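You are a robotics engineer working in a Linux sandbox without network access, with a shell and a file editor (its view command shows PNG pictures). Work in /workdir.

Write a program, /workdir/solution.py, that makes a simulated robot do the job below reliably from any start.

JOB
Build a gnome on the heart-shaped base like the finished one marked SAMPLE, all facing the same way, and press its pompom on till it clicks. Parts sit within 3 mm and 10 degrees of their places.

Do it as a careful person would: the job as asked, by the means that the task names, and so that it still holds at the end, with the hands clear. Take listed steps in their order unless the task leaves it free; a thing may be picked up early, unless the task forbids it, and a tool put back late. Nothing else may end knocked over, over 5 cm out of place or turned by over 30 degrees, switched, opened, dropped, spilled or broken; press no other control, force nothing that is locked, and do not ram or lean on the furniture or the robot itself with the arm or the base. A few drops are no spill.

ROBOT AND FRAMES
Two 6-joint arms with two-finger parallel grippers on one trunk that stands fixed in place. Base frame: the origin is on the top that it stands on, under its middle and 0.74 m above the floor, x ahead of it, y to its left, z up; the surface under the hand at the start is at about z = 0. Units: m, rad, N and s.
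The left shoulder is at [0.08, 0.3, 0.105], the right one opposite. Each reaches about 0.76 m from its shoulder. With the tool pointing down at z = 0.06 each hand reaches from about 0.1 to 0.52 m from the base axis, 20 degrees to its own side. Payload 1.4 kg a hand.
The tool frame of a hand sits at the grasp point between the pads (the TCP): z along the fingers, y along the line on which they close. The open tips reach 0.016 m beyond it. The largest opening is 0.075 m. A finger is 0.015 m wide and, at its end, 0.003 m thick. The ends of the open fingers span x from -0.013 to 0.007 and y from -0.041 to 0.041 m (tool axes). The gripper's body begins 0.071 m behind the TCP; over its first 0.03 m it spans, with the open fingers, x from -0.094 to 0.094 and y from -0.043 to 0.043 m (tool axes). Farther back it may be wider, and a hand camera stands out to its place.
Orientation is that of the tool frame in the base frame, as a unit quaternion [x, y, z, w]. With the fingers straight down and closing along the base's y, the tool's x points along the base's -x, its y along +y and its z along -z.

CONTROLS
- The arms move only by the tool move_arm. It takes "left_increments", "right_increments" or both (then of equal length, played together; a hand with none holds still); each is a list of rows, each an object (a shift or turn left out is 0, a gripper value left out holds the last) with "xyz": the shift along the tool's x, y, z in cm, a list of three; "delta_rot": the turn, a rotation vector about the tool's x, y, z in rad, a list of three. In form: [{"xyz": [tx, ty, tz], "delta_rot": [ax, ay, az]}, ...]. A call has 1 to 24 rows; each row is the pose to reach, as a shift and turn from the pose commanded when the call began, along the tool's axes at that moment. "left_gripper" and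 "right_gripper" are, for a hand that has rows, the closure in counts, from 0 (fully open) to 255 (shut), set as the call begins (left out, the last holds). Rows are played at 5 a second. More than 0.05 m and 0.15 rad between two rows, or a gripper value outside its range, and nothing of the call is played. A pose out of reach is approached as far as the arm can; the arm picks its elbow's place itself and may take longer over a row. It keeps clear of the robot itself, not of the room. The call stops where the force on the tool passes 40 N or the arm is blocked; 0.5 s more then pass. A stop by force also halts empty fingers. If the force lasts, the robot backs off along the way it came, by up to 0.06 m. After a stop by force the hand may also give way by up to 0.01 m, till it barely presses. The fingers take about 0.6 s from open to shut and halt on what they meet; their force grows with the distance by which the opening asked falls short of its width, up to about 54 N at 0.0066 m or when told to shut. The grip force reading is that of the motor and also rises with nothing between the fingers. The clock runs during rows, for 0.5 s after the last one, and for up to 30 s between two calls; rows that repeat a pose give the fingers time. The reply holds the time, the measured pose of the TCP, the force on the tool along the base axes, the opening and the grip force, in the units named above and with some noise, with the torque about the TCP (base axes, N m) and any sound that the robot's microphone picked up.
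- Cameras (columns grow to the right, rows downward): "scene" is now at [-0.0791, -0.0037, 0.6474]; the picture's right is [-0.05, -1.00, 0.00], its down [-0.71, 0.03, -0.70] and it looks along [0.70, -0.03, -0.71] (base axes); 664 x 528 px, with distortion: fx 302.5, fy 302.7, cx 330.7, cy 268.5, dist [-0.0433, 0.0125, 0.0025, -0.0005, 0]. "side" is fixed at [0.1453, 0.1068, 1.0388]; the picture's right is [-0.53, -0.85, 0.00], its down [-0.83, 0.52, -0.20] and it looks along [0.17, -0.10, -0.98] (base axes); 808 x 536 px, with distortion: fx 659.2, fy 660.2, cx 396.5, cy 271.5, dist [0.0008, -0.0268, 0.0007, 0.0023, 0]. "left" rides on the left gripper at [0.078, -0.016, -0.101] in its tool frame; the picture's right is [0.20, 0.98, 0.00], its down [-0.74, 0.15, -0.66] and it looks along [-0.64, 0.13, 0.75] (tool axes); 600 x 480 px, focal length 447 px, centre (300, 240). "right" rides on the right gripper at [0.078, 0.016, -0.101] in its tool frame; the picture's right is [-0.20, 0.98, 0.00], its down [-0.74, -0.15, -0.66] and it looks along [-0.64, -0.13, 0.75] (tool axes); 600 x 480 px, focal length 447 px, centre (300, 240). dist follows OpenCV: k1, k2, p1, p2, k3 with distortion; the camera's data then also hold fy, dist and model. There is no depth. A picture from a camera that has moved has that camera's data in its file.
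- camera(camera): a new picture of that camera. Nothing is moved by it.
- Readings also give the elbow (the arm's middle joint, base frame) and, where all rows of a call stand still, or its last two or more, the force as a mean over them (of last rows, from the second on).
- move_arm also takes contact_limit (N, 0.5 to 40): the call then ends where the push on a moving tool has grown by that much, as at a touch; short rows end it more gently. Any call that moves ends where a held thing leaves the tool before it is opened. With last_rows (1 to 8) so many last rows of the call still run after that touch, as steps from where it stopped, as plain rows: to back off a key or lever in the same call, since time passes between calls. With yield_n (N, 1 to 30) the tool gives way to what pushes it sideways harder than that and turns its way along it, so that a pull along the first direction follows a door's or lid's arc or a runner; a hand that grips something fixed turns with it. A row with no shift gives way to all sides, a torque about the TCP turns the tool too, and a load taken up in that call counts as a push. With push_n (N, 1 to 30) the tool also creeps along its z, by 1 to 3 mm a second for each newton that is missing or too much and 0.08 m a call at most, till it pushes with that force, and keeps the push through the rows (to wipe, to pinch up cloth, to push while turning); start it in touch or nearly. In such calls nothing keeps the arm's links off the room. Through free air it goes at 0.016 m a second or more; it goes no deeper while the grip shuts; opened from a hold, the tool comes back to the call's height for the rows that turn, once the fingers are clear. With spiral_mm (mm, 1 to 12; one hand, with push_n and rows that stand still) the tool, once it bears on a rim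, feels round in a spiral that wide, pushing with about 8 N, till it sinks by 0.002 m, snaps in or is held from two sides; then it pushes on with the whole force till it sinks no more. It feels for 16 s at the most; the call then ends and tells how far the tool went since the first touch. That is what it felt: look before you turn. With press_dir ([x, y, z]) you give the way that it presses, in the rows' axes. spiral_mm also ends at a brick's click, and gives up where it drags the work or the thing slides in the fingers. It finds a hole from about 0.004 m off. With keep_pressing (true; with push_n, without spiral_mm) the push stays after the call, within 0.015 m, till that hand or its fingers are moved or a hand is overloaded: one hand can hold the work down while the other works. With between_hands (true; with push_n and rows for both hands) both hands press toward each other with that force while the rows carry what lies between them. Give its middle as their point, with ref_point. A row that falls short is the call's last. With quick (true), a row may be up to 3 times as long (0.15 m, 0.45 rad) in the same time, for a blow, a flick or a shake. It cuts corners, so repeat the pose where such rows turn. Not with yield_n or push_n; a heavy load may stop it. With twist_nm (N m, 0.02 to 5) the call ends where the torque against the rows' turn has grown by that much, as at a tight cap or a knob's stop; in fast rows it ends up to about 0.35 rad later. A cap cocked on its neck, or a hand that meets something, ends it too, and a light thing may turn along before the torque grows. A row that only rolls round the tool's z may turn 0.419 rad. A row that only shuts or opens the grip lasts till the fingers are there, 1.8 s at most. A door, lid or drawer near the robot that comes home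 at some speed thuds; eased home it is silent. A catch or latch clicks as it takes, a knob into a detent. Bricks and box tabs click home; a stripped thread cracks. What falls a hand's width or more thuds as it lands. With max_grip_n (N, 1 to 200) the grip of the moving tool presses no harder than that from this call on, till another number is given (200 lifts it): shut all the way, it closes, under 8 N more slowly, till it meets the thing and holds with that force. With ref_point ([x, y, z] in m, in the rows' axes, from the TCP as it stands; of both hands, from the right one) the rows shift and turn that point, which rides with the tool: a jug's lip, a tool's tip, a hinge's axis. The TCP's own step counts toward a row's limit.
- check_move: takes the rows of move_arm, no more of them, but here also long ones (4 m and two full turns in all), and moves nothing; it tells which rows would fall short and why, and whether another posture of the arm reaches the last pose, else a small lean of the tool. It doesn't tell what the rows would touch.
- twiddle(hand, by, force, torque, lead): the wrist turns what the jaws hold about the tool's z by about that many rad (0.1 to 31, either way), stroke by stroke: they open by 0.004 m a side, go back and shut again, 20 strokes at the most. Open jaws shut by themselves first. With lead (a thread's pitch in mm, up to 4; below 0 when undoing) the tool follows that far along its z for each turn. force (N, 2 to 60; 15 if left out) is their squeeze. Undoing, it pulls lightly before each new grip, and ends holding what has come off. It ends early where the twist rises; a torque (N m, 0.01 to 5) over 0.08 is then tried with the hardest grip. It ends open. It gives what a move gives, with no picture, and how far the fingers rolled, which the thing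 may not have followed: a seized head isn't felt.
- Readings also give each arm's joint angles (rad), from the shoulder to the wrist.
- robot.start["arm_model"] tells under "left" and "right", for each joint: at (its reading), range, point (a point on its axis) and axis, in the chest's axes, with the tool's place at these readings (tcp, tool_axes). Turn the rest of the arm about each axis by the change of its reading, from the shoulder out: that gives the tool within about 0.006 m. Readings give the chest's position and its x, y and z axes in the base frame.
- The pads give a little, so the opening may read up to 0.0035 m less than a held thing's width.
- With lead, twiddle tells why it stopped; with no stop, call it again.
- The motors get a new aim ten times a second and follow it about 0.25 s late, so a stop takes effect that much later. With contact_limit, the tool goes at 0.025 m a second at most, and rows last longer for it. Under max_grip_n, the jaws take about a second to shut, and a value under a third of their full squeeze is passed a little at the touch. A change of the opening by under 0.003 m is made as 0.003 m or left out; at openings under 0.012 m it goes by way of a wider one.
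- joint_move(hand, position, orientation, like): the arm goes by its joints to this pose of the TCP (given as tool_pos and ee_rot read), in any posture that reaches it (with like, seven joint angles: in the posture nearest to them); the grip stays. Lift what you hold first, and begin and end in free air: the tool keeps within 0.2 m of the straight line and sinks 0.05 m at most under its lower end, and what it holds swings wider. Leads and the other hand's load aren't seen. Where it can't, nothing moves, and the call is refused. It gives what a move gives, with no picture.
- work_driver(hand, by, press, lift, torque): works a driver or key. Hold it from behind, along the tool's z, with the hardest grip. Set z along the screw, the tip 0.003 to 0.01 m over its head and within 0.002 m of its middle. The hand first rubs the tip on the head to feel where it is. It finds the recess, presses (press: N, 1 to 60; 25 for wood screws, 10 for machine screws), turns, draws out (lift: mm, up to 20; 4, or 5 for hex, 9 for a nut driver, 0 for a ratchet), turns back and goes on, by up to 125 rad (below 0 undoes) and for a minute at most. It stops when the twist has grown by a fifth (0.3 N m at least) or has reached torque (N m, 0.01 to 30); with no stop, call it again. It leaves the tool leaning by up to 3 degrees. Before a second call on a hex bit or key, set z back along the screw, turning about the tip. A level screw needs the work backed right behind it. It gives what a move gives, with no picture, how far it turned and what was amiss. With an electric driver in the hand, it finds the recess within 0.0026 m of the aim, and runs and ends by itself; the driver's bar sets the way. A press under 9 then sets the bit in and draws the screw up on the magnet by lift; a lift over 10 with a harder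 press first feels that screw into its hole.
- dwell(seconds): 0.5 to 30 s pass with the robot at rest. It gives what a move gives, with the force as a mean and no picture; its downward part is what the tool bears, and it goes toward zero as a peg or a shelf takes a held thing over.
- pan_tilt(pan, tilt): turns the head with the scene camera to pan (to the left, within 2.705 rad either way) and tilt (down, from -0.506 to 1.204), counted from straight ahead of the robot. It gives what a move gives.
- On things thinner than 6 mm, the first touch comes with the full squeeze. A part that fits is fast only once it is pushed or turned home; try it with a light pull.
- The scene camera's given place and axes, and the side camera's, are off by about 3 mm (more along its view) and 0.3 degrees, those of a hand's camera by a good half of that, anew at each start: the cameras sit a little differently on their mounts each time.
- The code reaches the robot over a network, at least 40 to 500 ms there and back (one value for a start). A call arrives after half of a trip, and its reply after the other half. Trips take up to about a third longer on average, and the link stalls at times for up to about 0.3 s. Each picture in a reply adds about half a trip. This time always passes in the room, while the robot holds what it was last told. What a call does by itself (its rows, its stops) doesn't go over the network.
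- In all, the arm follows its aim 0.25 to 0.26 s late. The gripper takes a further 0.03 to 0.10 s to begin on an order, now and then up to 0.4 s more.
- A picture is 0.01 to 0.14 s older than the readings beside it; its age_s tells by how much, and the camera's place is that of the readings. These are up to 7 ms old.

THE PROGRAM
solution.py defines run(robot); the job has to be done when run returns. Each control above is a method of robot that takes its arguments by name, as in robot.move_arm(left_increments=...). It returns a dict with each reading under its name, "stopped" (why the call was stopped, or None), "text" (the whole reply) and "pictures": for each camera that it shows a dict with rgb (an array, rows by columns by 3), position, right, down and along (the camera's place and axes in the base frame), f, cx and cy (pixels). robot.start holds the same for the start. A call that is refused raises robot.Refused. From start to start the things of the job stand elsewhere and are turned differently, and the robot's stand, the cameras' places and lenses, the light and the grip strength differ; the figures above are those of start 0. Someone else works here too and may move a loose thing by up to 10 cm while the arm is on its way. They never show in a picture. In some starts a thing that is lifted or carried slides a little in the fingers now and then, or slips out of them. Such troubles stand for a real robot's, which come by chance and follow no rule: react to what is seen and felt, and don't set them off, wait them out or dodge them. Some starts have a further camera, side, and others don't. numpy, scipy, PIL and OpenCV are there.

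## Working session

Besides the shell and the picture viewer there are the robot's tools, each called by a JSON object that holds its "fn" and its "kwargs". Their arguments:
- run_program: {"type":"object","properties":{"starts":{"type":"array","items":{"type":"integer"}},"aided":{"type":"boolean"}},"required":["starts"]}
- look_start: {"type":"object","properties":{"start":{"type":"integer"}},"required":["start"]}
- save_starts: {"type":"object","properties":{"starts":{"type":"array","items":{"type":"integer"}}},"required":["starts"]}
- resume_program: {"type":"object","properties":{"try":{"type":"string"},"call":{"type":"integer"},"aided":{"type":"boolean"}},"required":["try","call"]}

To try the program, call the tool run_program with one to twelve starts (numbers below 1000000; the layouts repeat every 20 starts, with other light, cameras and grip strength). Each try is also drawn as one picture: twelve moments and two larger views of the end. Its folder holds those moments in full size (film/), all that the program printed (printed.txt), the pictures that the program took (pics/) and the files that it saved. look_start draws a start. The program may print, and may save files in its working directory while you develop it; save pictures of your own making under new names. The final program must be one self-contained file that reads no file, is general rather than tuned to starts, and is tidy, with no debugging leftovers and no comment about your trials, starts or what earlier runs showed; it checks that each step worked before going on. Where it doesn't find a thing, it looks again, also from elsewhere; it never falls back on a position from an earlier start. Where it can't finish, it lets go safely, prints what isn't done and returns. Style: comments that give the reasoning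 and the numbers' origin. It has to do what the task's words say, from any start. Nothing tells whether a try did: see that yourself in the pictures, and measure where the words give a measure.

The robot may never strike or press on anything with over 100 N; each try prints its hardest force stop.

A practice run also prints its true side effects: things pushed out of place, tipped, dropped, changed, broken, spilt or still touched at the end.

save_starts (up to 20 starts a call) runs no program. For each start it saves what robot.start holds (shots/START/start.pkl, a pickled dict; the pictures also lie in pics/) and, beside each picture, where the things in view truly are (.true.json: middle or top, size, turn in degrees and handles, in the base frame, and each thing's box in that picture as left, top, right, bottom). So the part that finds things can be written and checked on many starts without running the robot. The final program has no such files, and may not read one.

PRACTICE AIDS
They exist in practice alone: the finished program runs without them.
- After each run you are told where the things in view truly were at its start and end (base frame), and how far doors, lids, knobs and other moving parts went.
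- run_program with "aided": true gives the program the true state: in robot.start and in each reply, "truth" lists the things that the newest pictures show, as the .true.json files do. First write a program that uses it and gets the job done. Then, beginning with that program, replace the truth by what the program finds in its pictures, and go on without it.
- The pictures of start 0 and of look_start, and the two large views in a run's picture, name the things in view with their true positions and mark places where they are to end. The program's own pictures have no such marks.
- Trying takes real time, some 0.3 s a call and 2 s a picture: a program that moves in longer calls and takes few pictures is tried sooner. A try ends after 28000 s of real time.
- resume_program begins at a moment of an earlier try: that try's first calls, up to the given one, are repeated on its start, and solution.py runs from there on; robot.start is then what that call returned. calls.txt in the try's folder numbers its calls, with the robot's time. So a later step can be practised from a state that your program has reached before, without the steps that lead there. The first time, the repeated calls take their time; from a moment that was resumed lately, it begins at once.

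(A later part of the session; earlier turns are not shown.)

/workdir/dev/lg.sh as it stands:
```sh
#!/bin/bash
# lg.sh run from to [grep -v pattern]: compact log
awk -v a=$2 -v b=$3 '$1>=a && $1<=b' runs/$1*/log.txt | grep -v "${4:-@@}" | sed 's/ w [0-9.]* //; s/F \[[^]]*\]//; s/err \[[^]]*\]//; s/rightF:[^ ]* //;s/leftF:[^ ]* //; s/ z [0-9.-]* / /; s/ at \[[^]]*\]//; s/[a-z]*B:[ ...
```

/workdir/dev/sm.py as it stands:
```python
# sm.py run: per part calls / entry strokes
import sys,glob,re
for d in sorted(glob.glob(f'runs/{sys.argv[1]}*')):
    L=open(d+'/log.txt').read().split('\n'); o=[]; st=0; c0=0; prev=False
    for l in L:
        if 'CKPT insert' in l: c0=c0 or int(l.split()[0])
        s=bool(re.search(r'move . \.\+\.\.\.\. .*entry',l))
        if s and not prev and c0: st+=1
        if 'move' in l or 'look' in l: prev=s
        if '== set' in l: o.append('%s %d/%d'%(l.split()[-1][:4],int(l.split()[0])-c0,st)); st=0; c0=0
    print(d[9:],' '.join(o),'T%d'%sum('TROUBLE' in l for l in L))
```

```bash
cd /workdir && cat dev/mk.py dev/hook.py dev/ev.sh && head -c 300 solution.py && tail -20 solution.py
```

```text
# mk.py [run call] [extra.py]: build solution.py with the harness
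import sys,glob,pickle,base64
a=sys.argv[1:]; s=''.join(open(f).read() for f in sorted(glob.glob('src/[0-8]*.py')))+open('dev/hook.py').read()
if a and a[0][0].isdigit():
    D=pickle.load(open(glob.glob(f'runs/{a[0]}*/dbg.pkl')[0],'rb')); s+=f'STATE={base64.b64encode(D["ckpt"][int(a[1])])!r}; CALL0={a[1]}\n'; a=a[2:]
for f in a: s+=open(f).read()
open('solution.py','w').write(s); compile(s,'s','exec')
# ---- development harness
import pickle, traceback, time, base64, zlib
np.set_printoptions(precision=1,suppress=True,linewidth=200,floatmode='fixed')
NAMES={'base':'gnome base','shoes':'gnome shoe block','body':'gnome body','beard':'gnome beard','nose':'gnome nose','hat':'gnome hat','stake':'heart stake','pompom':'pink pompom','sample':'sample gnome','beard board':'beard board','hat board':'hat board'}
class Spy:
    def __init__(s,robot): s.r=robot; s.start=robot.start; s.Refused=robot.Refused; s.n=CALL0; s.last=None; s.pic=None; s.t=0
    def __getattr__(s,k):
        def f(**a):
            s.n+=1; r=getattr(s.r,k)(**a); s.last=r; s.t=r.get('clock',s.t)
            if k=='move_arm': MOVES.append((s.n,a,{x:y for x,y in r.items() if x not in('pictures','truth','text')}))
            if k=='camera': PICS.append(s.n); s.pic=(s.n,{x:y for x,y in r['pictures'][a['camera']].items() if x!='rgb'},r.get('truth'))
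            if 'out of reach' in r.get('text',''): say('!! stop',[l[-150:] for l in r['text'].split('\n') if 'reach' in l])
            if r.get('stopped') or r.get('heard'): say('!!',r.get('stopped') or '',r.get('heard') or '')
            return r
        return f
MOVES=[]; LOOKS=[]; PICS=[]; LINES=[]; SEEN=[]; CALL0=0; STATE=None; CKPT={}; DEPTH=[0]
def say(*a): LINES.append('%3d %4.0f '%(SPY.n,SPY.t)+' '.join(str(x) for x in a))
_absorb=Belief.absorb; _see=Belief.see
def absorb(s,H,m,n): s._m=m; _absorb(s,H,m,n)
def see(s,pic,cam,name,moved_by=None):
    s._m=None; s._w=0; r=_see(s,pic,cam,name,moved_by); m=s._m; w=s._w; del s._m,s._w
    s.__dict__.setdefault('_seen',[]).append(f"{name.replace(' fingers','F').replace(' board','B')}:"+(f'{m.quality:.2f}/{m.count}/{m.surprise:.0f}'+(f'!{w:.1f}' if w else '') if r else 'X')); NSEE[0]+=1
    return r
NSEE=[0]; BEFORE=[None]
def seen(B):
    o=B.__dict__.pop('_seen',[]); o+=['(retried)']*(NSEE[0]>len(o)); NSEE[0]=0; return o
_loosen=Belief.loosen
def loosen(s,n,sg):
    if n in s.local and hasattr(s,'_w'): s._w=sg[0]*1000
    _loosen(s,n,sg)
Belief.loosen=loosen; Belief.absorb=absorb; Belief.see=see
def snap(b): return dict(belief=copy(b.belief).__dict__,goal=b.arms.goal,command=b.arms.command,lag={h:l.__dict__ for h,l in b.arms.lag.items()},rest={k:v for k,v in b.__dict__.items() if k not in('robot','belief','arms','latest','picture','first_colours')})
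def held_miss(b):
    B=b.belief; o=''
    for n in SEAT:
        if n in B.local and B.parent[n] in SIDE and SEAT[n][0] in B.local:
            S=seat_of(B,n); e=twist_to(B.pose(n),S)
            if norm(e[:2])<.02: o+=f' [{n} xy {(S[:3,:3].T@e[:3])[:2]*1000} z {e[2]*1000:.1f} (entry{(e[2]-HANDLING[n].entry)*1000:+.1f}) rot {S[:3,:3].T@e[3:]/DEG}]'
    return o
def wrapm(cls,name,before=None,after=None):
    f=getattr(cls,name)
    def g(s,*a,**k):
        if before: before(s,*a,**k)
        r=f(s,*a,**k)
        if after: after(s,r,*a,**k)
        return r
    setattr(cls,name,g)
def logged(b,cam):
    B=b.belief; LOOKS.append(dict(n=SPY.pic[0],data=SPY.pic[1],truth=SPY.pic[2],cam=cam,eye=B.pose(cam+' camera'),poses={n:B.pose(n) for n in B.things()+['left fingers','right fingers']},opening=dict(B.opening),q=dict(B.q)))
def b_look(b,hand,*w): BEFORE[0]=pickle.dumps(('look',w,[],snap(b)))
def a_look(b,r,hand,*w):
    logged(b,hand); S=seen(b.belief); say('look',hand[0],'MISSING' if set(w)-r-{'stray'} and len(w)==1 else '',*S,held_miss(b))
    if set(w)-r or SPY.n<14 or any(x in ' '.join(S) for x in(':X','!2','!4','!3','retried')): LOOKS[-1]['before']=zlib.compress(BEFORE[0])
def a_survey(b,r,*a): logged(b,'scene'); say('survey','wall %.3f'%b.belief.wall,*seen(b.belief),' '.join('%s:%d,%d,%d/%d'%(n.replace(' board','B'),*np.round(b.belief.pose(n)[:3,3]*1000),round(yaw_of(b.belief.pose(n))/DEG)) for n in b.belief.things()))
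def a_send(A,r,hand,postures,way=None,free=True,**o):
    MOVES[-1][2].update(goal=postures[-1],way=way,lag=A.lag[hand].values.copy()); B=A.belief; e=twist_to(forward(hand,B.q[hand]),forward(hand,postures[-1]))
    MOVES[-1][2].update(off=twist_to(forward(hand,B.q[hand]),forward(hand,A.command[hand])),free=free)
    say('  move',hand[0],len(postures) if way is None else ''.join('-.+'[int(w)+1] for w in way),'at',np.round(B.pose(hand)[:3,3]*1000).astype(int),'err',e[:3]*1000,'F',A.reply[hand+'_wrist_force'],'w %.1f'%(B.opening[hand]*1000),held_miss(BUILDER))
def told(b,name,plan):
    R=plan.grip.pose[:3,:3]; W=b.belief.pose(name)[:3,:3]@R
    return '%s %s cost %.1f w %.0f az %.0f pitch %.0f (world pitch %.0f) turn %s'%(name,plan.hand,plan.cost,plan.grip.width*1000,wrap(np.arctan2(R[1,2],R[0,2])-np.pi/2)/DEG,np.arccos(-R[2,2])/DEG,np.arccos(-W[2,2])/DEG,plan.turn and round(plan.turn/DEG))
def truth_of(name):
    for t in (lambda x:x.get('things',[]) if isinstance(x,dict) else x or [])(SPY.pic[2]):
        if t.get('name')==NAMES[name]: return t
def versus(b,name):
    t=truth_of(name); B=b.belief; o=''
    if name in B.local:
        T=B.pose(name); P=np.vstack([p.points for p in MODELS[name]]); o='at %s tilt %.0f yaw %.0f'%(np.round(put(T,(P.min(0)+P.max(0))/2)*1000).astype(int),tilt_of(T)/DEG,yaw_of(T)/DEG)+' SPIN?'*(name in B.spins)
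    return o+(' true %s tilt %s'%(np.round(np.array(t['centre'])*1000).astype(int),t['tilt']) if t else '')
def ckpt(tag):
    def f(b,name=None,*a): CKPT[SPY.n]=zlib.compress(pickle.dumps((tag,name,[],snap(b)))); say('== CKPT',tag,name)
    return f
def b_ident(b,name,origin,spot,poses):
    if SPY.pic[1]['f']<400: logged(b,'scene')
    t=truth_of(name); say('== identify',name,np.round(spot*1000).astype(int),t and t['centre'])
_hil=how_it_lies; _ls=likeliest_spin
def how_it_lies(B,name,o,spot,views,poses):
    t=time.time(); r=_hil(B,name,o,spot,views,poses); say('== lies q %.2f %.0fs'%(r[0],time.time()-t)); LOOKS[-1]['poses'][name]=r[1][-1]; LOOKS[-1]['lies']=(o,spot,poses,r); return r
def likeliest_spin(name,ev): r=_ls(name,ev); say('== spin margin %.1f best %.1f turn %.0f'%(r[1],ev.max(),norm(turn_of(r[0][:3,:3]))/DEG)); return r
wrapm(Builder,'look',b_look,a_look); wrapm(Builder,'survey',after=a_survey); wrapm(Arms,'play',after=a_send)
wrapm(Builder,'take',before=lambda b,n,p:say('== take',told(b,n,p))); wrapm(Builder,'hand_over',before=lambda b,n,p:(ckpt('handover')(b,n),say('== hand over',told(b,n,p))),after=lambda b,r,n,p:say('== handed',versus(b,n)))
wrapm(Builder,'identify',b_ident,lambda b,r,n,*a:say('== identified',r,versus(b,n))); wrapm(Builder,'examine',ckpt('examine'),lambda b,r,n:say('== examined',versus(b,n)))
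wrapm(Builder,'insert',before=ckpt('insert'),after=lambda b,r,n,p:say('== set',n)); wrapm(Builder,'fetch',before=ckpt('fetch')); wrapm(Builder,'find',before=ckpt('find')); wrapm(Builder,'lay_down',before=lambda b,h:say('== lay down',h))
_ti=Trouble.__init__
def ti(s,*a): _ti(s,*a); say('TROUBLE',*a)
Trouble.__init__=ti
_work=Builder.work
def work(b):
    try: return _work(b)
    except Trouble: raise
    except Exception: say('Traceback',tb()); raise
Builder.work=work
def tb(): return ' | '.join(l.strip() for l in traceback.format_exc().split('\n') if '^' not in l and '~' not in l and 'in g' not in l and 'r=f(' not in l)[-500:]
def restore(blob):
    tag,name,a,S=pickle.loads(zlib.decompress(base64.b64decode(blob))); b=Builder.__new__(Builder); b.robot=SPY
    b.belief=Belief.__new__(Belief); b.belief.views={}; b.belief.wall=.6; b.belief.barred=[]; b.belief.fallen=set(); b.belief.spins={}; b.belief.__dict__.update(S['belief']); b.arms=Arms.__new__(Arms); b.arms.__dict__.update(robot=SPY,belief=b.belief,reply=SPY.start,goal=S['goal'],command=S['command'],lag={h:Lag(h) for h in SIDE}); [b.arms.lag[h].__dict__.update(S['lag'][h] if 'hand' in S['lag'][h] else dict(way=S['lag'][h]['way'])) for h in SIDE]
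    b.__dict__.update(dict(vain_searches=0,first_colours={},unsure=set(),ways_out={}),**S['rest']); b.arms.clicked=False; v=Picture(dict(rgb=np.zeros((480,600,3),np.uint8),f=447,cx=300,cy=240,right=[1,0,0],down=[0,1,0],along=[0,0,1],position=[0,0,0])); b.latest=dict(left=v,right=v)
    return b,tag,name,a
def script(b,tag,name,a):
    r=b.build(); say('== END',r)
    if r: b.leave()
def run(robot):
    global SPY,BUILDER
    SPY=Spy(robot); np.seterr(all='ignore')
    try:
        if STATE: BUILDER,*rest=restore(STATE)
        else: BUILDER,rest=Builder(SPY),(None,None,None)
        script(BUILDER,*rest)
    except Exception: say('Traceback',' | '.join(l.strip() for l in traceback.format_exc().split('\n') if '^' not in l and '~' not in l and 'in g' not in l and 'r=f(' not in l)[-500:])
    finally:
        open('log.txt','w').write('\n'.join(LINES)+'\n'); pickle.dump(dict(moves=MOVES,start={x:y for x,y in robot.start.items() if x not in('pictures','truth','text')},pics=PICS,looks=LOOKS,ckpt=CKPT),open('dbg.pkl','wb'))
        print('\n'.join(l for l in LINES if 'TROUBLE' in l or 'Traceback' in l or 'END' in l or 'stopped' in l)[-700:])
#!/bin/bash
# ev.sh run [from] : events
for d in runs/$1*; do echo "# $d"; awk -v a=${2:-0} '$1>=a' $d/log.txt | grep '==\|TROUBLE\|!! stop\|Traceback\|MISSING' | grep -v 'CKPT insert\|CKPT fetch' | sed 's/== //; s/  */ /g; s/\[ /[/g; s/rightF:[^ ]* //;s/leftF:[^ ]* //' | cut -c1-${W:-130}; done
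"""Builds the gnome on its heart-shaped base, like the sample, and presses its pompom on.

The arms' readings are off by millimetres and degrees, while the parts fit with under a millimetre of play.
So everything is done by sight: models of the parts are fitted to the edges in each picture, and one def tb(): return ' | '.join(l.strip() for l in traceback.format_exc().split('\n') if '^' not in l and '~' not in l and 'in g' not in l and 'r=f(' not in l)[-500:]
def restore(blob):
    tag,name,a,S=pickle.loads(zlib.decompress(base64.b64decode(blob))); b=Builder.__new__(Builder); b.robot=SPY
    b.belief=Belief.__new__(Belief); b.belief.views={}; b.belief.wall=.6; b.belief.barred=[]; b.belief.fallen=set(); b.belief.spins={}; b.belief.__dict__.update(S['belief']); b.arms=Arms.__new__(Arms); b.arms.__dict__.update(robot=SPY,belief=b.belief,reply=SPY.start,goal=S['goal'],command=S['command'],lag={h:Lag(h) for h in SIDE}); [b.arms.lag[h].__dict__.update(S['lag'][h] if 'hand' in S['lag'][h] else dict(way=S['lag'][h]['way'])) for h in SIDE]
    b.__dict__.update(dict(vain_searches=0,first_colours={},unsure=set(),ways_out={}),**S['rest']); b.arms.clicked=False; v=Picture(dict(rgb=np.zeros((480,600,3),np.uint8),f=447,cx=300,cy=240,right=[1,0,0],down=[0,1,0],along=[0,0,1],position=[0,0,0])); b.latest=dict(left=v,right=v)
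    return b,tag,name,a
def script(b,tag,name,a):
    r=b.build(); say('== END',r)
    if r: b.leave()
def run(robot):
    global SPY,BUILDER
    SPY=Spy(robot); np.seterr(all='ignore')
    try:
        if STATE: BUILDER,*rest=restore(STATE)
        else: BUILDER,rest=Builder(SPY),(None,None,None)
        script(BUILDER,*rest)
    except Exception: say('Traceback',' | '.join(l.strip() for l in traceback.format_exc().split('\n') if '^' not in l and '~' not in l and 'in g' not in l and 'r=f(' not in l)[-500:])
    finally:
        open('log.txt','w').write('\n'.join(LINES)+'\n'); pickle.dump(dict(moves=MOVES,start={x:y for x,y in robot.start.items() if x not in('pictures','truth','text')},pics=PICS,looks=LOOKS,ckpt=CKPT),open('dbg.pkl','wb'))
        print('\n'.join(l for l in LINES if 'TROUBLE' in l or 'Traceback' in l or 'END' in l or 'stopped' in l)[-700:])
```

{"fn": "run_program", "kwargs": {"starts": [37,50,55,56,41,60,61,62,63,64,65,66], "aided": true}}

```text
start 37: the program ran to its end; ended at 679 s after 360 calls; force stops 0; side effects: none; picture: runs/049_start37/film.png
truly, at the start (base frame, m): gnome base middle [0.268, -0.095, 0.064], turned -76.0 degrees; gnome shoe block middle [0.247, 0.255, 0.023], turned -90.0 degrees; gnome body middle [0.345, 0.165, 0.043], turned -90.0 degrees; gnome beard middle [0.345, 0.255, 0.052], turned -90.0 degrees; gnome nose middle [0.105, -0.017, 0.013], turned 100.0 degrees; gnome hat middle [0.318, -0.461, 0.075], turned -106.0 degrees; heart stake middle [0.364, -0.371, 0.054], turned -106.0 degrees; pink pompom middle [0.243, -0.362, 0.04], turned -106.0 degrees; beard board middle [0.295, 0.21, 0.041], turned -90.0 degrees; sample gnome middle [0.529, -0.333, 0.121], turned -76.0 degrees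; hat board middle [0.28, -0.393, 0.014], turned -106.0 degrees
truly, at the end (base frame, m): gnome base middle [0.302, -0.056, 0.064], turned -77.0 degrees; gnome shoe block middle [0.304, -0.041, 0.028], turned -77.0 degrees; gnome body middle [0.317, -0.038, 0.064], turned -77.0 degrees; gnome beard middle [0.307, -0.041, 0.074], turned -77.0 degrees; gnome nose middle [0.284, -0.046, 0.105], turned -23.0 degrees; gnome hat middle [0.316, -0.038, 0.15], turned -77.0 degrees; heart stake middle [0.343, -0.1, 0.058], turned -76.0 degrees; pink pompom middle [0.316, -0.038, 0.2], turned -16.0 degrees; hat board middle [0.28, -0.393, 0.014], turned -106.0 degrees; beard board middle [0.294, 0.21, 0.041], turned -90.0 degrees; sample gnome middle [0.529, -0.333, 0.121], turned -76.0 degrees
 32  104 TROUBLE the left camera doesn't show the base where it should be
360  679 == END None

start 50: the program ran to its end; ended at 627 s after 387 calls; force stops 0; side effects: none; picture: runs/049_start50/film.png
truly, at the start (base frame, m): gnome base middle [0.25, -0.113, 0.064], turned -67.0 degrees; gnome shoe block middle [0.255, 0.315, 0.023], turned -96.0 degrees; gnome body middle [0.342, 0.215, 0.043], turned -96.0 degrees; gnome beard middle [0.352, 0.304, 0.052], turned -96.0 degrees; gnome nose middle [0.238, 0.226, 0.02], turned -96.0 degrees; gnome hat middle [0.354, -0.448, 0.075], turned -88.0 degrees; heart stake middle [0.371, -0.348, 0.054], turned -88.0 degrees; pink pompom middle [0.252, -0.376, 0.04], turned -88.0 degrees; beard board middle [0.297, 0.265, 0.041], turned -96.0 degrees; sample gnome middle [0.507, -0.238, 0.121], turned -91.0 degrees; hat board middle [0.298, -0.395, 0.014], turned -88.0 degrees
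truly, at the end (base frame, m): gnome base middle [0.256, -0.106, 0.064], turned -92.0 degrees; gnome shoe block middle [0.262, -0.092, 0.028], turned -92.0 degrees; gnome body middle [0.275, -0.092, 0.064], turned -92.0 degrees; gnome beard middle [0.265, -0.092, 0.074], turned -92.0 degrees; gnome nose middle [0.241, -0.091, 0.105], turned -123.0 degrees; gnome hat middle [0.274, -0.093, 0.15], turned -96.0 degrees; heart stake middle [0.283, -0.159, 0.058], turned -92.0 degrees; pink pompom middle [0.274, -0.093, 0.2], turned -3.0 degrees; hat board middle [0.298, -0.395, 0.014], turned -88.0 degrees; beard board middle [0.297, 0.265, 0.041], turned -96.0 degrees; sample gnome middle [0.507, -0.238, 0.121], turned -91.0 degrees
 45   92 !! stopped in row 5 (left hand): the held thing left the tool; the commanded pose is now the measured one 
 45   92 TROUBLE the left arm was stopped: stopped in row 5 (left hand): the held thing left the tool; the commanded pose is now the measured one
317  521 TROUBLE neither hand's camera shows the base
387  627 == END None

start 55: the program ran to its end; ended at 589 s after 339 calls; force stops 0; side effects: none; picture: runs/049_start55/film.png
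truly, at the start (base frame, m): gnome base middle [0.26, -0.064, 0.064], turned -46.0 degrees; gnome shoe block middle [0.25, 0.267, 0.023], turned -98.0 degrees; gnome body middle [0.335, 0.165, 0.043], turned -98.0 degrees; gnome beard middle [0.347, 0.254, 0.052], turned -98.0 degrees; gnome nose middle [0.231, 0.179, 0.02], turned -98.0 degrees; gnome hat middle [0.32, -0.427, 0.075], turned -102.0 degrees; heart stake middle [0.36, -0.333, 0.054], turned -102.0 degrees; pink pompom middle [0.238, -0.333, 0.04], turned -102.0 degrees; beard board middle [0.291, 0.217, 0.041], turned -98.0 degrees; hat board middle [0.278, -0.362, 0.014], turned -102.0 degrees; sample gnome middle [0.562, -0.296, 0.121], turned -95.0 degrees
truly, at the end (base frame, m): gnome base middle [0.265, -0.06, 0.064], turned -94.0 degrees; gnome shoe block middle [0.272, -0.047, 0.028], turned -93.0 degrees; gnome body middle [0.284, -0.047, 0.064], turned -95.0 degrees; gnome beard middle [0.275, -0.047, 0.074], turned -95.0 degrees; gnome nose middle [0.251, -0.045, 0.105], turned -139.0 degrees; gnome hat middle [0.285, -0.048, 0.15], turned -95.0 degrees; heart stake middle [0.294, -0.114, 0.058], turned -94.0 degrees; pink pompom middle [0.285, -0.048, 0.2], turned -18.0 degrees; hat board middle [0.278, -0.362, 0.014], turned -102.0 degrees; beard board middle [0.291, 0.216, 0.041], turned -98.0 degrees; sample gnome middle [0.562, -0.296, 0.121], turned -95.0 degrees
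339  588 == END None

start 56: the program ran to its end; ended at 1158 s after 546 calls; force stops 0; side effects: none; picture: runs/049_start56/film.png
truly, at the start (base frame, m): gnome base middle [0.353, -0.159, 0.064], turned 67.0 degrees; gnome shoe block middle [0.296, 0.261, 0.023], turned -102.0 degrees; gnome body middle [0.373, 0.152, 0.043], turned -102.0 degrees; gnome beard middle [0.392, 0.24, 0.052], turned -102.0 degrees; gnome nose middle [0.31, -0.012, 0.013], turned 117.0 degrees; gnome hat middle [0.397, -0.489, 0.075], turned -95.0 degrees; heart stake middle [0.424, -0.391, 0.054], turned -95.0 degrees; pink pompom middle [0.303, -0.406, 0.04], turned -95.0 degrees; beard board middle [0.333, 0.207, 0.041], turned -102.0 degrees; hat board middle [0.347, -0.429, 0.014], turned -95.0 degrees; sample gnome middle [0.621, -0.215, 0.121], turned -84.0 degrees
truly, at the end (base frame, m): gnome base middle [0.36, -0.154, 0.064], turned -84.0 degrees; gnome shoe block middle [0.364, -0.139, 0.028], turned -84.0 degrees; gnome body middle [0.377, -0.138, 0.064], turned -87.0 degrees; gnome beard middle [0.366, -0.14, 0.074], turned -84.0 degrees; gnome nose middle [0.343, -0.142, 0.105], turned 110.0 degrees; gnome hat middle [0.377, -0.138, 0.15], turned -84.0 degrees; heart stake middle [0.396, -0.203, 0.058], turned -84.0 degrees; pink pompom middle [0.377, -0.138, 0.2], turned -57.0 degrees; hat board middle [0.347, -0.429, 0.014], turned -95.0 degrees; beard board middle [0.333, 0.207, 0.041], turned -102.0 degrees
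 72  174 !! stopped in row 6 (left hand): the held thing left the tool; the commanded pose is now the measured one 
 72  174 TROUBLE the left arm was stopped: stopped in row 6 (left hand): the held thing left the tool; the commanded pose is now the measured one
393  850 !! stopped in row 6 (right hand): the held thing left the tool; the commanded pose is now the measured one 
393  850 TROUBLE the right arm was stopped: stopped in row 6 (right hand): the held thing left the tool; the commanded pose is now the measured one
546 1158 == END None

start 41: the program ran to its end; ended at 576 s after 309 calls; force stops 0; side effects: none; picture: runs/049_start41/film.png
truly, at the start (base frame, m): gnome base middle [0.259, -0.074, 0.064], turned 165.0 degrees; gnome shoe block middle [0.247, 0.255, 0.023], turned -90.0 degrees; gnome body middle [0.345, 0.165, 0.043], turned -90.0 degrees; gnome beard middle [0.345, 0.255, 0.052], turned -90.0 degrees; gnome nose middle [0.24, 0.165, 0.02], turned -90.0 degrees; gnome hat middle [0.332, -0.426, 0.075], turned -89.0 degrees; heart stake middle [0.35, -0.325, 0.054], turned -89.0 degrees; pink pompom middle [0.231, -0.352, 0.04], turned -89.0 degrees; sample gnome middle [0.522, -0.329, 0.121], turned -73.0 degrees; beard board middle [0.295, 0.21, 0.041], turned -90.0 degrees; hat board middle [0.276, -0.371, 0.014], turned -89.0 degrees
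truly, at the end (base frame, m): gnome base middle [0.264, -0.075, 0.064], turned -73.0 degrees; gnome shoe block middle [0.266, -0.06, 0.028], turned -73.0 degrees; gnome body middle [0.278, -0.056, 0.064], turned -75.0 degrees; gnome beard middle [0.268, -0.059, 0.074], turned -74.0 degrees; gnome nose middle [0.246, -0.066, 0.105], turned -118.0 degrees; gnome hat middle [0.278, -0.057, 0.15], turned -73.0 degrees; heart stake middle [0.308, -0.116, 0.058], turned -73.0 degrees; pink pompom middle [0.278, -0.057, 0.2], turned -1.0 degrees; hat board middle [0.276, -0.371, 0.014], turned -89.0 degrees; beard board middle [0.295, 0.21, 0.041], turned -90.0 degrees; sample gnome middle [0.522, -0.329, 0.121], turned -73.0 degrees
309  575 == END None

start 60: the program ran to its end; ended at 795 s after 453 calls; force stops 0; side effects: none; picture: runs/049_start60/film.png
truly, at the start (base frame, m): gnome base middle [0.349, -0.103, 0.064], turned 28.0 degrees; gnome shoe block middle [0.297, 0.305, 0.023], turned -90.0 degrees; gnome body middle [0.395, 0.215, 0.043], turned -90.0 degrees; gnome beard middle [0.395, 0.305, 0.052], turned -90.0 degrees; gnome nose middle [0.325, 0.122, 0.013], turned 130.0 degrees; gnome hat middle [0.391, -0.445, 0.075], turned -91.0 degrees; heart stake middle [0.412, -0.345, 0.054], turned -91.0 degrees; pink pompom middle [0.292, -0.369, 0.04], turned -91.0 degrees; beard board middle [0.345, 0.26, 0.041], turned -90.0 degrees; hat board middle [0.337, -0.39, 0.014], turned -91.0 degrees; sample gnome middle [0.599, -0.162, 0.121], turned -103.0 degrees
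truly, at the end (base frame, m): gnome base middle [0.353, -0.104, 0.064], turned -105.0 degrees; gnome shoe block middle [0.362, -0.092, 0.028], turned -106.0 degrees; gnome body middle [0.374, -0.095, 0.064], turned -20.0 degrees; gnome beard middle [0.365, -0.092, 0.074], turned -105.0 degrees; gnome nose middle [0.342, -0.086, 0.105], turned 111.0 degrees; gnome hat middle [0.374, -0.095, 0.15], turned -106.0 degrees; heart stake middle [0.365, -0.161, 0.058], turned -105.0 degrees; pink pompom middle [0.374, -0.095, 0.2], turned -46.0 degrees; hat board middle [0.337, -0.39, 0.014], turned -91.0 degrees; beard board middle [0.344, 0.26, 0.041], turned -90.0 degrees
102  206 !! stopped in row 11 (right hand): the held thing left the tool; the commanded pose is now the measured one thud
102  206 TROUBLE the right arm was stopped: stopped in row 11 (right hand): the held thing left the tool; the commanded pose is now the measured one
139  303 !! stopped in row 5 (left hand): the held thing left the tool; the commanded pose is now the measured one 
139  303 TROUBLE the left arm was stopped: stopped in row 5 (left hand): the held thing left the tool; the commanded pose is now the measured one
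453  795 == END None

start 61: the program ran to its end; ended at 493 s after 324 calls; force stops 0; side effects: none; picture: runs/049_start61/film.png
truly, at the start (base frame, m): gnome base middle [0.259, -0.074, 0.064], turned 165.0 degrees; gnome shoe block middle [0.247, 0.255, 0.023], turned -90.0 degrees; gnome body middle [0.345, 0.165, 0.043], turned -90.0 degrees; gnome beard middle [0.345, 0.255, 0.052], turned -90.0 degrees; gnome nose middle [0.24, 0.165, 0.02], turned -90.0 degrees; gnome hat middle [0.332, -0.426, 0.075], turned -89.0 degrees; heart stake middle [0.35, -0.325, 0.054], turned -89.0 degrees; pink pompom middle [0.231, -0.352, 0.04], turned -89.0 degrees; sample gnome middle [0.522, -0.329, 0.121], turned -73.0 degrees; beard board middle [0.295, 0.21, 0.041], turned -90.0 degrees; hat board middle [0.276, -0.371, 0.014], turned -89.0 degrees
truly, at the end (base frame, m): gnome base middle [0.263, -0.074, 0.064], turned -73.0 degrees; gnome shoe block middle [0.264, -0.059, 0.028], turned -72.0 degrees; gnome body middle [0.276, -0.055, 0.064], turned -75.0 degrees; gnome beard middle [0.266, -0.058, 0.074], turned -74.0 degrees; gnome nose middle [0.244, -0.064, 0.105], turned -105.0 degrees; gnome hat middle [0.276, -0.055, 0.15], turned -72.0 degrees; heart stake middle [0.307, -0.114, 0.058], turned -73.0 degrees; pink pompom middle [0.276, -0.055, 0.2], turned 1.0 degrees; hat board middle [0.276, -0.371, 0.014], turned -89.0 degrees; beard board middle [0.295, 0.21, 0.041], turned -90.0 degrees; sample gnome middle [0.522, -0.329, 0.121], turned -73.0 degrees
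324  493 == END None

start 62: the program ran to its end; ended at 667 s after 376 calls; force stops 0; side effects: none; picture: runs/049_start62/film.png
truly, at the start (base frame, m): gnome base middle [0.307, -0.056, 0.064], turned -55.0 degrees; gnome shoe block middle [0.247, 0.355, 0.023], turned -90.0 degrees; gnome body middle [0.345, 0.265, 0.043], turned -90.0 degrees; gnome beard middle [0.345, 0.355, 0.052], turned -90.0 degrees; gnome nose middle [0.488, 0.102, 0.013], turned -131.0 degrees; gnome hat middle [0.311, -0.402, 0.075], turned -100.0 degrees; heart stake middle [0.347, -0.306, 0.054], turned -100.0 degrees; pink pompom middle [0.225, -0.311, 0.04], turned -100.0 degrees; beard board middle [0.295, 0.31, 0.041], turned -90.0 degrees; hat board middle [0.266, -0.338, 0.014], turned -100.0 degrees; sample gnome middle [0.54, -0.18, 0.121], turned -80.0 degrees
truly, at the end (base frame, m): gnome base middle [0.307, -0.058, 0.064], turned -80.0 degrees; gnome shoe block middle [0.31, -0.042, 0.028], turned -80.0 degrees; gnome body middle [0.323, -0.04, 0.064], turned -80.0 degrees; gnome beard middle [0.313, -0.042, 0.074], turned -80.0 degrees; gnome nose middle [0.29, -0.047, 0.105], turned -139.0 degrees; gnome hat middle [0.323, -0.041, 0.15], turned -80.0 degrees; heart stake middle [0.346, -0.103, 0.058], turned -79.0 degrees; pink pompom middle [0.323, -0.041, 0.2], turned -81.0 degrees; hat board middle [0.266, -0.338, 0.014], turned -100.0 degrees; beard board middle [0.295, 0.31, 0.041], turned -90.0 degrees; sample gnome middle [0.54, -0.18, 0.121], turned -80.0 degrees
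135  244 !! stopped in row 5 (left hand): the held thing left the tool; the commanded pose is now the measured one 
135  244 TROUBLE the left arm was stopped: stopped in row 5 (left hand): the held thing left the tool; the commanded pose is now the measured one
376  667 == END None

start 63: the program ran to its end; ended at 921 s after 447 calls; force stops 0; side effects: none; picture: runs/049_start63/film.png
truly, at the start (base frame, m): gnome base middle [0.315, -0.006, 0.064], turned -99.0 degrees; gnome shoe block middle [0.249, 0.313, 0.023], turned -92.0 degrees; gnome body middle [0.343, 0.22, 0.043], turned -92.0 degrees; gnome beard middle [0.347, 0.31, 0.052], turned -92.0 degrees; gnome nose middle [0.292, -0.146, 0.013], turned -110.0 degrees; gnome hat middle [0.342, -0.336, 0.075], turned -71.0 degrees; heart stake middle [0.328, -0.235, 0.054], turned -71.0 degrees; pink pompom middle [0.223, -0.297, 0.04], turned -71.0 degrees; beard board middle [0.295, 0.267, 0.041], turned -92.0 degrees; sample gnome middle [0.526, -0.265, 0.121], turned -74.0 degrees; hat board middle [0.273, -0.301, 0.014], turned -71.0 degrees
truly, at the end (base frame, m): gnome base middle [0.314, -0.032, 0.064], turned -75.0 degrees; gnome shoe block middle [0.316, -0.017, 0.028], turned -75.0 degrees; gnome body middle [0.328, -0.013, 0.064], turned 14.0 degrees; gnome beard middle [0.319, -0.016, 0.074], turned -75.0 degrees; gnome nose middle [0.296, -0.021, 0.105], turned -178.0 degrees; gnome hat middle [0.328, -0.014, 0.15], turned -75.0 degrees; heart stake middle [0.357, -0.074, 0.058], turned -75.0 degrees; pink pompom middle [0.328, -0.014, 0.2], turned -45.0 degrees; beard board middle [0.295, 0.268, 0.041], turned -92.0 degrees; hat board middle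 [0.273, -0.301, 0.014], turned -71.0 degrees; sample gnome middle [0.526, -0.265, 0.121], turned -74.0 degrees
 81  175 !! stopped in row 9 (right hand): the held thing left the tool; the commanded pose is now the measured one thud
 81  175 TROUBLE the right arm was stopped: stopped in row 9 (right hand): the held thing left the tool; the commanded pose is now the measured one
145  356 !! stopped in row 6 (left hand): the held thing left the tool; the commanded pose is now the measured one 
145  356 TROUBLE the left arm was stopped: stopped in row 6 (left hand): the held thing left the tool; the commanded pose is now the measured one
447  921 == END None

start 64: the program ran to its end; ended at 646 s after 367 calls; force stops 0; side effects: none; picture: runs/049_start64/film.png
truly, at the start (base frame, m): gnome base middle [0.357, -0.125, 0.064], turned 75.0 degrees; gnome shoe block middle [0.297, 0.205, 0.023], turned -90.0 degrees; gnome body middle [0.395, 0.115, 0.043], turned -90.0 degrees; gnome beard middle [0.395, 0.205, 0.052], turned -90.0 degrees; gnome nose middle [0.214, -0.118, 0.013], turned 69.0 degrees; gnome hat middle [0.343, -0.521, 0.075], turned -111.0 degrees; heart stake middle [0.397, -0.435, 0.054], turned -111.0 degrees; pink pompom middle [0.277, -0.415, 0.04], turned -111.0 degrees; beard board middle [0.345, 0.16, 0.041], turned -90.0 degrees; hat board middle [0.311, -0.45, 0.014], turned -111.0 degrees
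truly, at the end (base frame, m): gnome base middle [0.366, -0.125, 0.064], turned -78.0 degrees; gnome shoe block middle [0.369, -0.11, 0.028], turned -77.0 degrees; gnome body middle [0.38, -0.108, 0.064], turned -78.0 degrees; gnome beard middle [0.371, -0.11, 0.074], turned -78.0 degrees; gnome nose middle [0.348, -0.115, 0.105], turned 51.0 degrees; gnome hat middle [0.38, -0.107, 0.15], turned -78.0 degrees; heart stake middle [0.406, -0.169, 0.058], turned -78.0 degrees; pink pompom middle [0.38, -0.107, 0.2], turned -60.0 degrees; hat board middle [0.311, -0.45, 0.014], turned -111.0 degrees; beard board middle [0.344, 0.16, 0.041], turned -90.0 degrees; sample gnome middle [0.598, -0.265, 0.121], turned -79.0 degrees
367  646 == END None

start 65: the program ran to its end; ended at 529 s after 313 calls; force stops 0; side effects: none; picture: runs/049_start65/film.png
truly, at the start (base frame, m): gnome base middle [0.325, -0.072, 0.064], turned -139.0 degrees; gnome shoe block middle [0.297, 0.305, 0.023], turned -90.0 degrees; gnome body middle [0.395, 0.215, 0.043], turned -90.0 degrees; gnome beard middle [0.395, 0.305, 0.052], turned -90.0 degrees; gnome nose middle [0.294, 0.086, 0.013], turned -132.0 degrees; gnome hat middle [0.406, -0.358, 0.075], turned -74.0 degrees; heart stake middle [0.397, -0.256, 0.054], turned -74.0 degrees; pink pompom middle [0.289, -0.312, 0.04], turned -74.0 degrees; beard board middle [0.345, 0.26, 0.041], turned -90.0 degrees; hat board middle [0.338, -0.319, 0.014], turned -74.0 degrees; sample gnome middle [0.61, -0.22, 0.121], turned -69.0 degrees
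truly, at the end (base frame, m): gnome base middle [0.327, -0.073, 0.064], turned -68.0 degrees; gnome shoe block middle [0.327, -0.058, 0.028], turned -68.0 degrees; gnome body middle [0.339, -0.053, 0.064], turned -69.0 degrees; gnome beard middle [0.33, -0.057, 0.074], turned -69.0 degrees; gnome nose middle [0.308, -0.065, 0.105], turned -154.0 degrees; gnome hat middle [0.339, -0.053, 0.15], turned -68.0 degrees; heart stake middle [0.371, -0.111, 0.058], turned -68.0 degrees; pink pompom middle [0.339, -0.053, 0.2], turned -23.0 degrees; hat board middle [0.338, -0.319, 0.014], turned -74.0 degrees; beard board middle [0.344, 0.26, 0.041], turned -90.0 degrees
313  528 == END None

start 66: the program ran to its end; ended at 459 s after 309 calls; force stops 0; side effects: none; picture: runs/049_start66/film.png
truly, at the start (base frame, m): gnome base middle [0.31, 0.026, 0.064], turned -123.0 degrees; gnome shoe block middle [0.297, 0.405, 0.023], turned -90.0 degrees; gnome body middle [0.395, 0.315, 0.043], turned -90.0 degrees; gnome beard middle [0.395, 0.405, 0.052], turned -90.0 degrees; gnome nose middle [0.29, 0.315, 0.02], turned -90.0 degrees; gnome hat middle [0.369, -0.281, 0.075], turned -97.0 degrees; heart stake middle [0.402, -0.184, 0.054], turned -97.0 degrees; pink pompom middle [0.28, -0.193, 0.04], turned -97.0 degrees; beard board middle [0.345, 0.36, 0.041], turned -90.0 degrees; hat board middle [0.322, -0.219, 0.014], turned -97.0 degrees; sample gnome middle [0.6, -0.15, 0.121], turned -98.0 degrees
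truly, at the end (base frame, m): gnome base middle [0.309, 0.026, 0.064], turned -97.0 degrees; gnome shoe block middle [0.316, 0.039, 0.028], turned -97.0 degrees; gnome body middle [0.329, 0.038, 0.064], turned -97.0 degrees; gnome beard middle [0.319, 0.039, 0.074], turned -97.0 degrees; gnome nose middle [0.295, 0.042, 0.105], turned -112.0 degrees; gnome hat middle [0.329, 0.038, 0.15], turned -97.0 degrees; heart stake middle [0.331, -0.029, 0.058], turned -97.0 degrees; pink pompom middle [0.329, 0.038, 0.2], turned -69.0 degrees; beard board middle [0.345, 0.36, 0.041], turned -90.0 degrees; hat board middle [0.322, -0.219, 0.014], turned -97.0 degrees
309  459 == END None
```

```bash
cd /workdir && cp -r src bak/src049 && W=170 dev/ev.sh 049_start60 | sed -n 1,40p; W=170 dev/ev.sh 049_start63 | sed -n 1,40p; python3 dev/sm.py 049
```

```text
# runs/049_start60
 14 36 look l MISSING beard:0.76/275/1 shoes:0.85/247/0 beardB:0.88/112/1 nose:X body:0.67/90/1 
 17 44 look l MISSING beardB:0.88/168/4 beard:0.80/275/0 nose:X shoes:0.84/181/0 body:0.80/90/1 
 17 44 CKPT find nose
 20 52 identify nose [336 120 12] [0.325, 0.122, 0.013]
 25 66 lies q 0.75 1s
 25 66 spin margin 8.6 best 12.6 turn 138
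 25 66 identified True at [334 118 13] tilt 2 yaw 139 true [325 122 13] tilt 0
 25 66 take base right cost 1.2 w 9 az 0 pitch 36 (world pitch 36) turn -131
 47 116 take shoes left cost 2.2 w 42 az 0 pitch 50 (world pitch 50) turn 0.0
 86 173 set shoes
 86 173 take body right cost 0.1 w 55 az 45 pitch 42 (world pitch 42) turn 0.0
102 206 !! stopped in row 11 (right hand): the held thing left the tool; the commanded pose is now the measured one thud
102 206 TROUBLE the right arm was stopped: stopped in row 11 (right hand): the held thing left the tool; the commanded pose is now the measured one
116 237 CKPT find body
119 245 identify body [500 -104 12] None
124 260 lies q 0.65 28s
124 260 spin margin 17.8 best 51.1 turn 6
124 260 identified True at [478 -109 28] tilt 180 yaw -157
124 260 take body left cost 0.5 w 55 az 30 pitch 126 (world pitch 54) turn None
139 303 !! stopped in row 5 (left hand): the held thing left the tool; the commanded pose is now the measured one 
139 303 TROUBLE the left arm was stopped: stopped in row 5 (left hand): the held thing left the tool; the commanded pose is now the measured one
153 334 CKPT find body
156 340 identify body [504 -112 12] [0.477, -0.113, 0.028]
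161 355 lies q 0.63 15s
161 355 spin margin 23.1 best 55.9 turn 45
161 355 identified True at [483 -115 28] tilt 180 yaw -171 true [477 -113 28] tilt 180
161 355 take body left cost 0.6 w 55 az 30 pitch 126 (world pitch 54) turn None
175 391 CKPT handover body
175 391 hand over body right cost 0.0 w 55 az 135 pitch 42 (world pitch 140) turn 270
195 437 handed at [288 -100 234] tilt 65 yaw 134 true [283 -99 234] tilt 65
219 467 set body
219 467 take beard left cost 1.4 w 45 az 0 pitch 36 (world pitch 36) turn 0.0
262 532 set beard
262 532 take nose right cost 0.5 w 19 az -180 pitch 30 (world pitch 30) turn 225
295 583 set nose
295 583 take stake right cost 0.1 w 54 az 0 pitch 12 (world pitch 12) turn 0.0
364 662 set stake
364 662 take hat right cost 1.0 w 44 az 45 pitch 46 (world pitch 46) turn 0.0
400 719 set hat
# runs/049_start63
 14 37 look l MISSING beardB:0.86/121/3 nose:X base:0.85/104/0 shoes:0.85/190/1 beard:0.65/152/1 body:0.57/70/1 
 17 46 look l MISSING beardB:0.90/147/3 beard:0.77/295/1 nose:X shoes:0.85/239/1 body:0.68/134/3 
 17 46 CKPT find nose
 20 54 identify nose [292 -152 12] [0.292, -0.146, 0.013]
 25 67 lies q 0.71 0s
 25 67 spin margin 7.7 best 13.2 turn 3
 25 67 identified True at [292 -147 13] tilt 3 yaw -0 true [292 -146 13] tilt 0
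 25 67 take shoes left cost 2.1 w 42 az -30 pitch 50 (world pitch 50) turn 0.0
 65 140 set shoes
 65 140 take body right cost 0.1 w 55 az 60 pitch 42 (world pitch 42) turn 0.0
 81 175 !! stopped in row 9 (right hand): the held thing left the tool; the commanded pose is now the measured one thud
 81 175 TROUBLE the right arm was stopped: stopped in row 9 (right hand): the held thing left the tool; the commanded pose is now the measured one
 91 199 look r MISSING nose:X hatB:0.93/114/1 stake:0.82/188/3 base:0.94/74/2 
 93 206 look r MISSING hatB:0.91/165/1 nose:X stake:0.73/174/2 base:0.94/104/2 shoes:0.74/169/2 
 97 217 CKPT find body
101 227 identify body [324 136 12] [0.322, 0.12, 0.026]
105 242 lies q 0.71 32s
105 242 spin margin 8.4 best 43.1 turn 21
105 242 identified True at [319 117 26] tilt 99 yaw 51 true [322 120 26] tilt 98
105 242 CKPT find nose
108 262 identify nose [380 -156 12] [0.383, -0.155, 0.01]
113 281 lies q 0.52 1s
115 289 lies q 0.61 0s
115 289 spin margin 14.0 best 17.5 turn 164
115 289 identified True at [380 -156 10] tilt 103 yaw 154 true [383 -155 10] tilt 107
115 289 take base right cost 0.3 w 9 az 0 pitch 36 (world pitch 36) turn 25
133 326 take body left cost 0.2 w 55 az -126 pitch 90 (world pitch 52) turn None
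145 356 !! stopped in row 6 (left hand): the held thing left the tool; the commanded pose is now the measured one 
145 356 TROUBLE the left arm was stopped: stopped in row 6 (left hand): the held thing left the tool; the commanded pose is now the measured one
157 383 CKPT find body
160 389 identify body [328 128 12] [0.296, 0.128, 0.026]
165 404 lies q 0.67 8s
165 404 spin margin 10.0 best 42.4 turn 36
165 404 identified True at [293 125 26] tilt 99 yaw 3 true [296 128 26] tilt 98
165 404 take body left cost 0.3 w 55 az -54 pitch 90 (world pitch 10) turn None
178 438 CKPT handover body
178 438 hand over body right cost 0.0 w 55 az 120 pitch 42 (world pitch 139) turn 270
197 485 handed at [256 60 187] tilt 18 yaw -105 true [258 61 188] tilt 18
221 519 set body
start37 shoe 22/1 body 25/1 bear 24/1 nose 28/1 stak 29/1 hat 26/1 pomp 36/1 T1
start41 shoe 28/1 body 25/1 bear 21/1 nose 20/1 stak 25/1 hat 21/1 pomp 31/1 T0
start50 shoe 61/1 body 26/1 bear 24/1 nose 22/1 stak 43/2 hat 50/2 pomp 24/1 T2
start55 shoe 26/1 body 23/1 bear 22/1 nose 22/1 stak 33/1 hat 21/1 pomp 24/1 T0
start56 shoe 45/2 body 26/1 bear 40/1 nose 19/1 stak 24/1 hat 21/1 pomp 26/1 T2
start60 shoe 24/1 body 118/1 bear 30/1 nose 19/1 stak 56/1 hat 21/1 pomp 35/1 T2
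start61 shoe 32/1 body 24/1 bear 22/1 nose 22/1 stak 29/1 hat 20/1 pomp 27/1 T0
start62 shoe 28/1 body 24/1 bear 75/1 nose 20/1 stak 33/1 hat 20/1 pomp 28/1 T1
start63 shoe 27/1 body 141/1 bear 26/1 nose 23/1 stak 29/1 hat 20/1 pomp 25/1 T2
start64 shoe 25/1 body 24/1 bear 24/1 nose 22/1 stak 40/1 hat 20/1 pomp 27/1 T0
start65 shoe 25/1 body 26/1 bear 21/1 nose 22/1 stak 21/1 hat 20/2 pomp 25/1 T0
start66 shoe 28/1 body 24/1 bear 24/1 nose 20/1 stak 32/1 hat 20/1 pomp 29/1 T0
```

```bash
cd /workdir && for d in runs/0[2-4]*; do [ -f $d/log.txt ] && awk -v d=${d#runs/} '/== take|== hand over/{t=$5" "$6} /!! stopped.*left the tool/{print d, $1, t, $7, ($NF=="thud"?"thud":"")}' $d/log.txt; done; dev/lg.sh 049_start60 96 103; dev/lg.sh 049_start63 75 82
```

```text
029_start1 24 shoes left 6 
029_start27 26 shoes left 16 
029_start31 227 hat right 9 
038_start3 566 hat right 4 
039_start35 65 shoes left 10 
039_start39 58 shoes left 5 
045_start43 349 hat right 6 
045_start43 392 hat right 6 
045_start46 25 shoes left 5 
045_start46 261 hat right 5 
045_start46 263 hat right 5 
046_start50 42 shoes left 5 
046_start56 180 beard left 8 
049_start50 45 shoes left 5 
049_start56 72 shoes left 6 
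049_start56 393 hat right 6 
049_start60 102 body right 11 thud
049_start60 139 body left 5 
049_start62 135 beard left 5 
049_start63 81 body right 9 thud
049_start63 145 body left 6 
 96 196 move r 2 
 97 196 look r body:.85/175/11 beard:.60/110/2 
 98 198 move r ..+-.. 
 99 200 move r ...... 
100 202 move r 5 
101 202 look r body:.87/131/1 beard:.68/232/1 
101 202 == CKPT insert body
102 206 !! stopped in row 11 (right hand): the held thing left the tool; the commanded pose is now the measured one thud
102 206 TROUBLE the right arm was stopped: stopped in row 11 (right hand): the held thing left the tool; the commanded pose is now the measured one
103 209 move r ...... 
 75 164 move r ..+-.. 
 76 165 move r ..+... 
 77 167 move r ..-... 
 78 169 move r ...... 
 79 171 move r 5 
 80 171 look r body:.81/129/1 beard:.53/116/2 
 80 171 == CKPT insert body
 81 175 !! stopped in row 9 (right hand): the held thing left the tool; the commanded pose is now the measured one thud
 81 175 TROUBLE the right arm was stopped: stopped in row 9 (right hand): the held thing left the tool; the commanded pose is now the measured one
 82 178 move r ...... 
```

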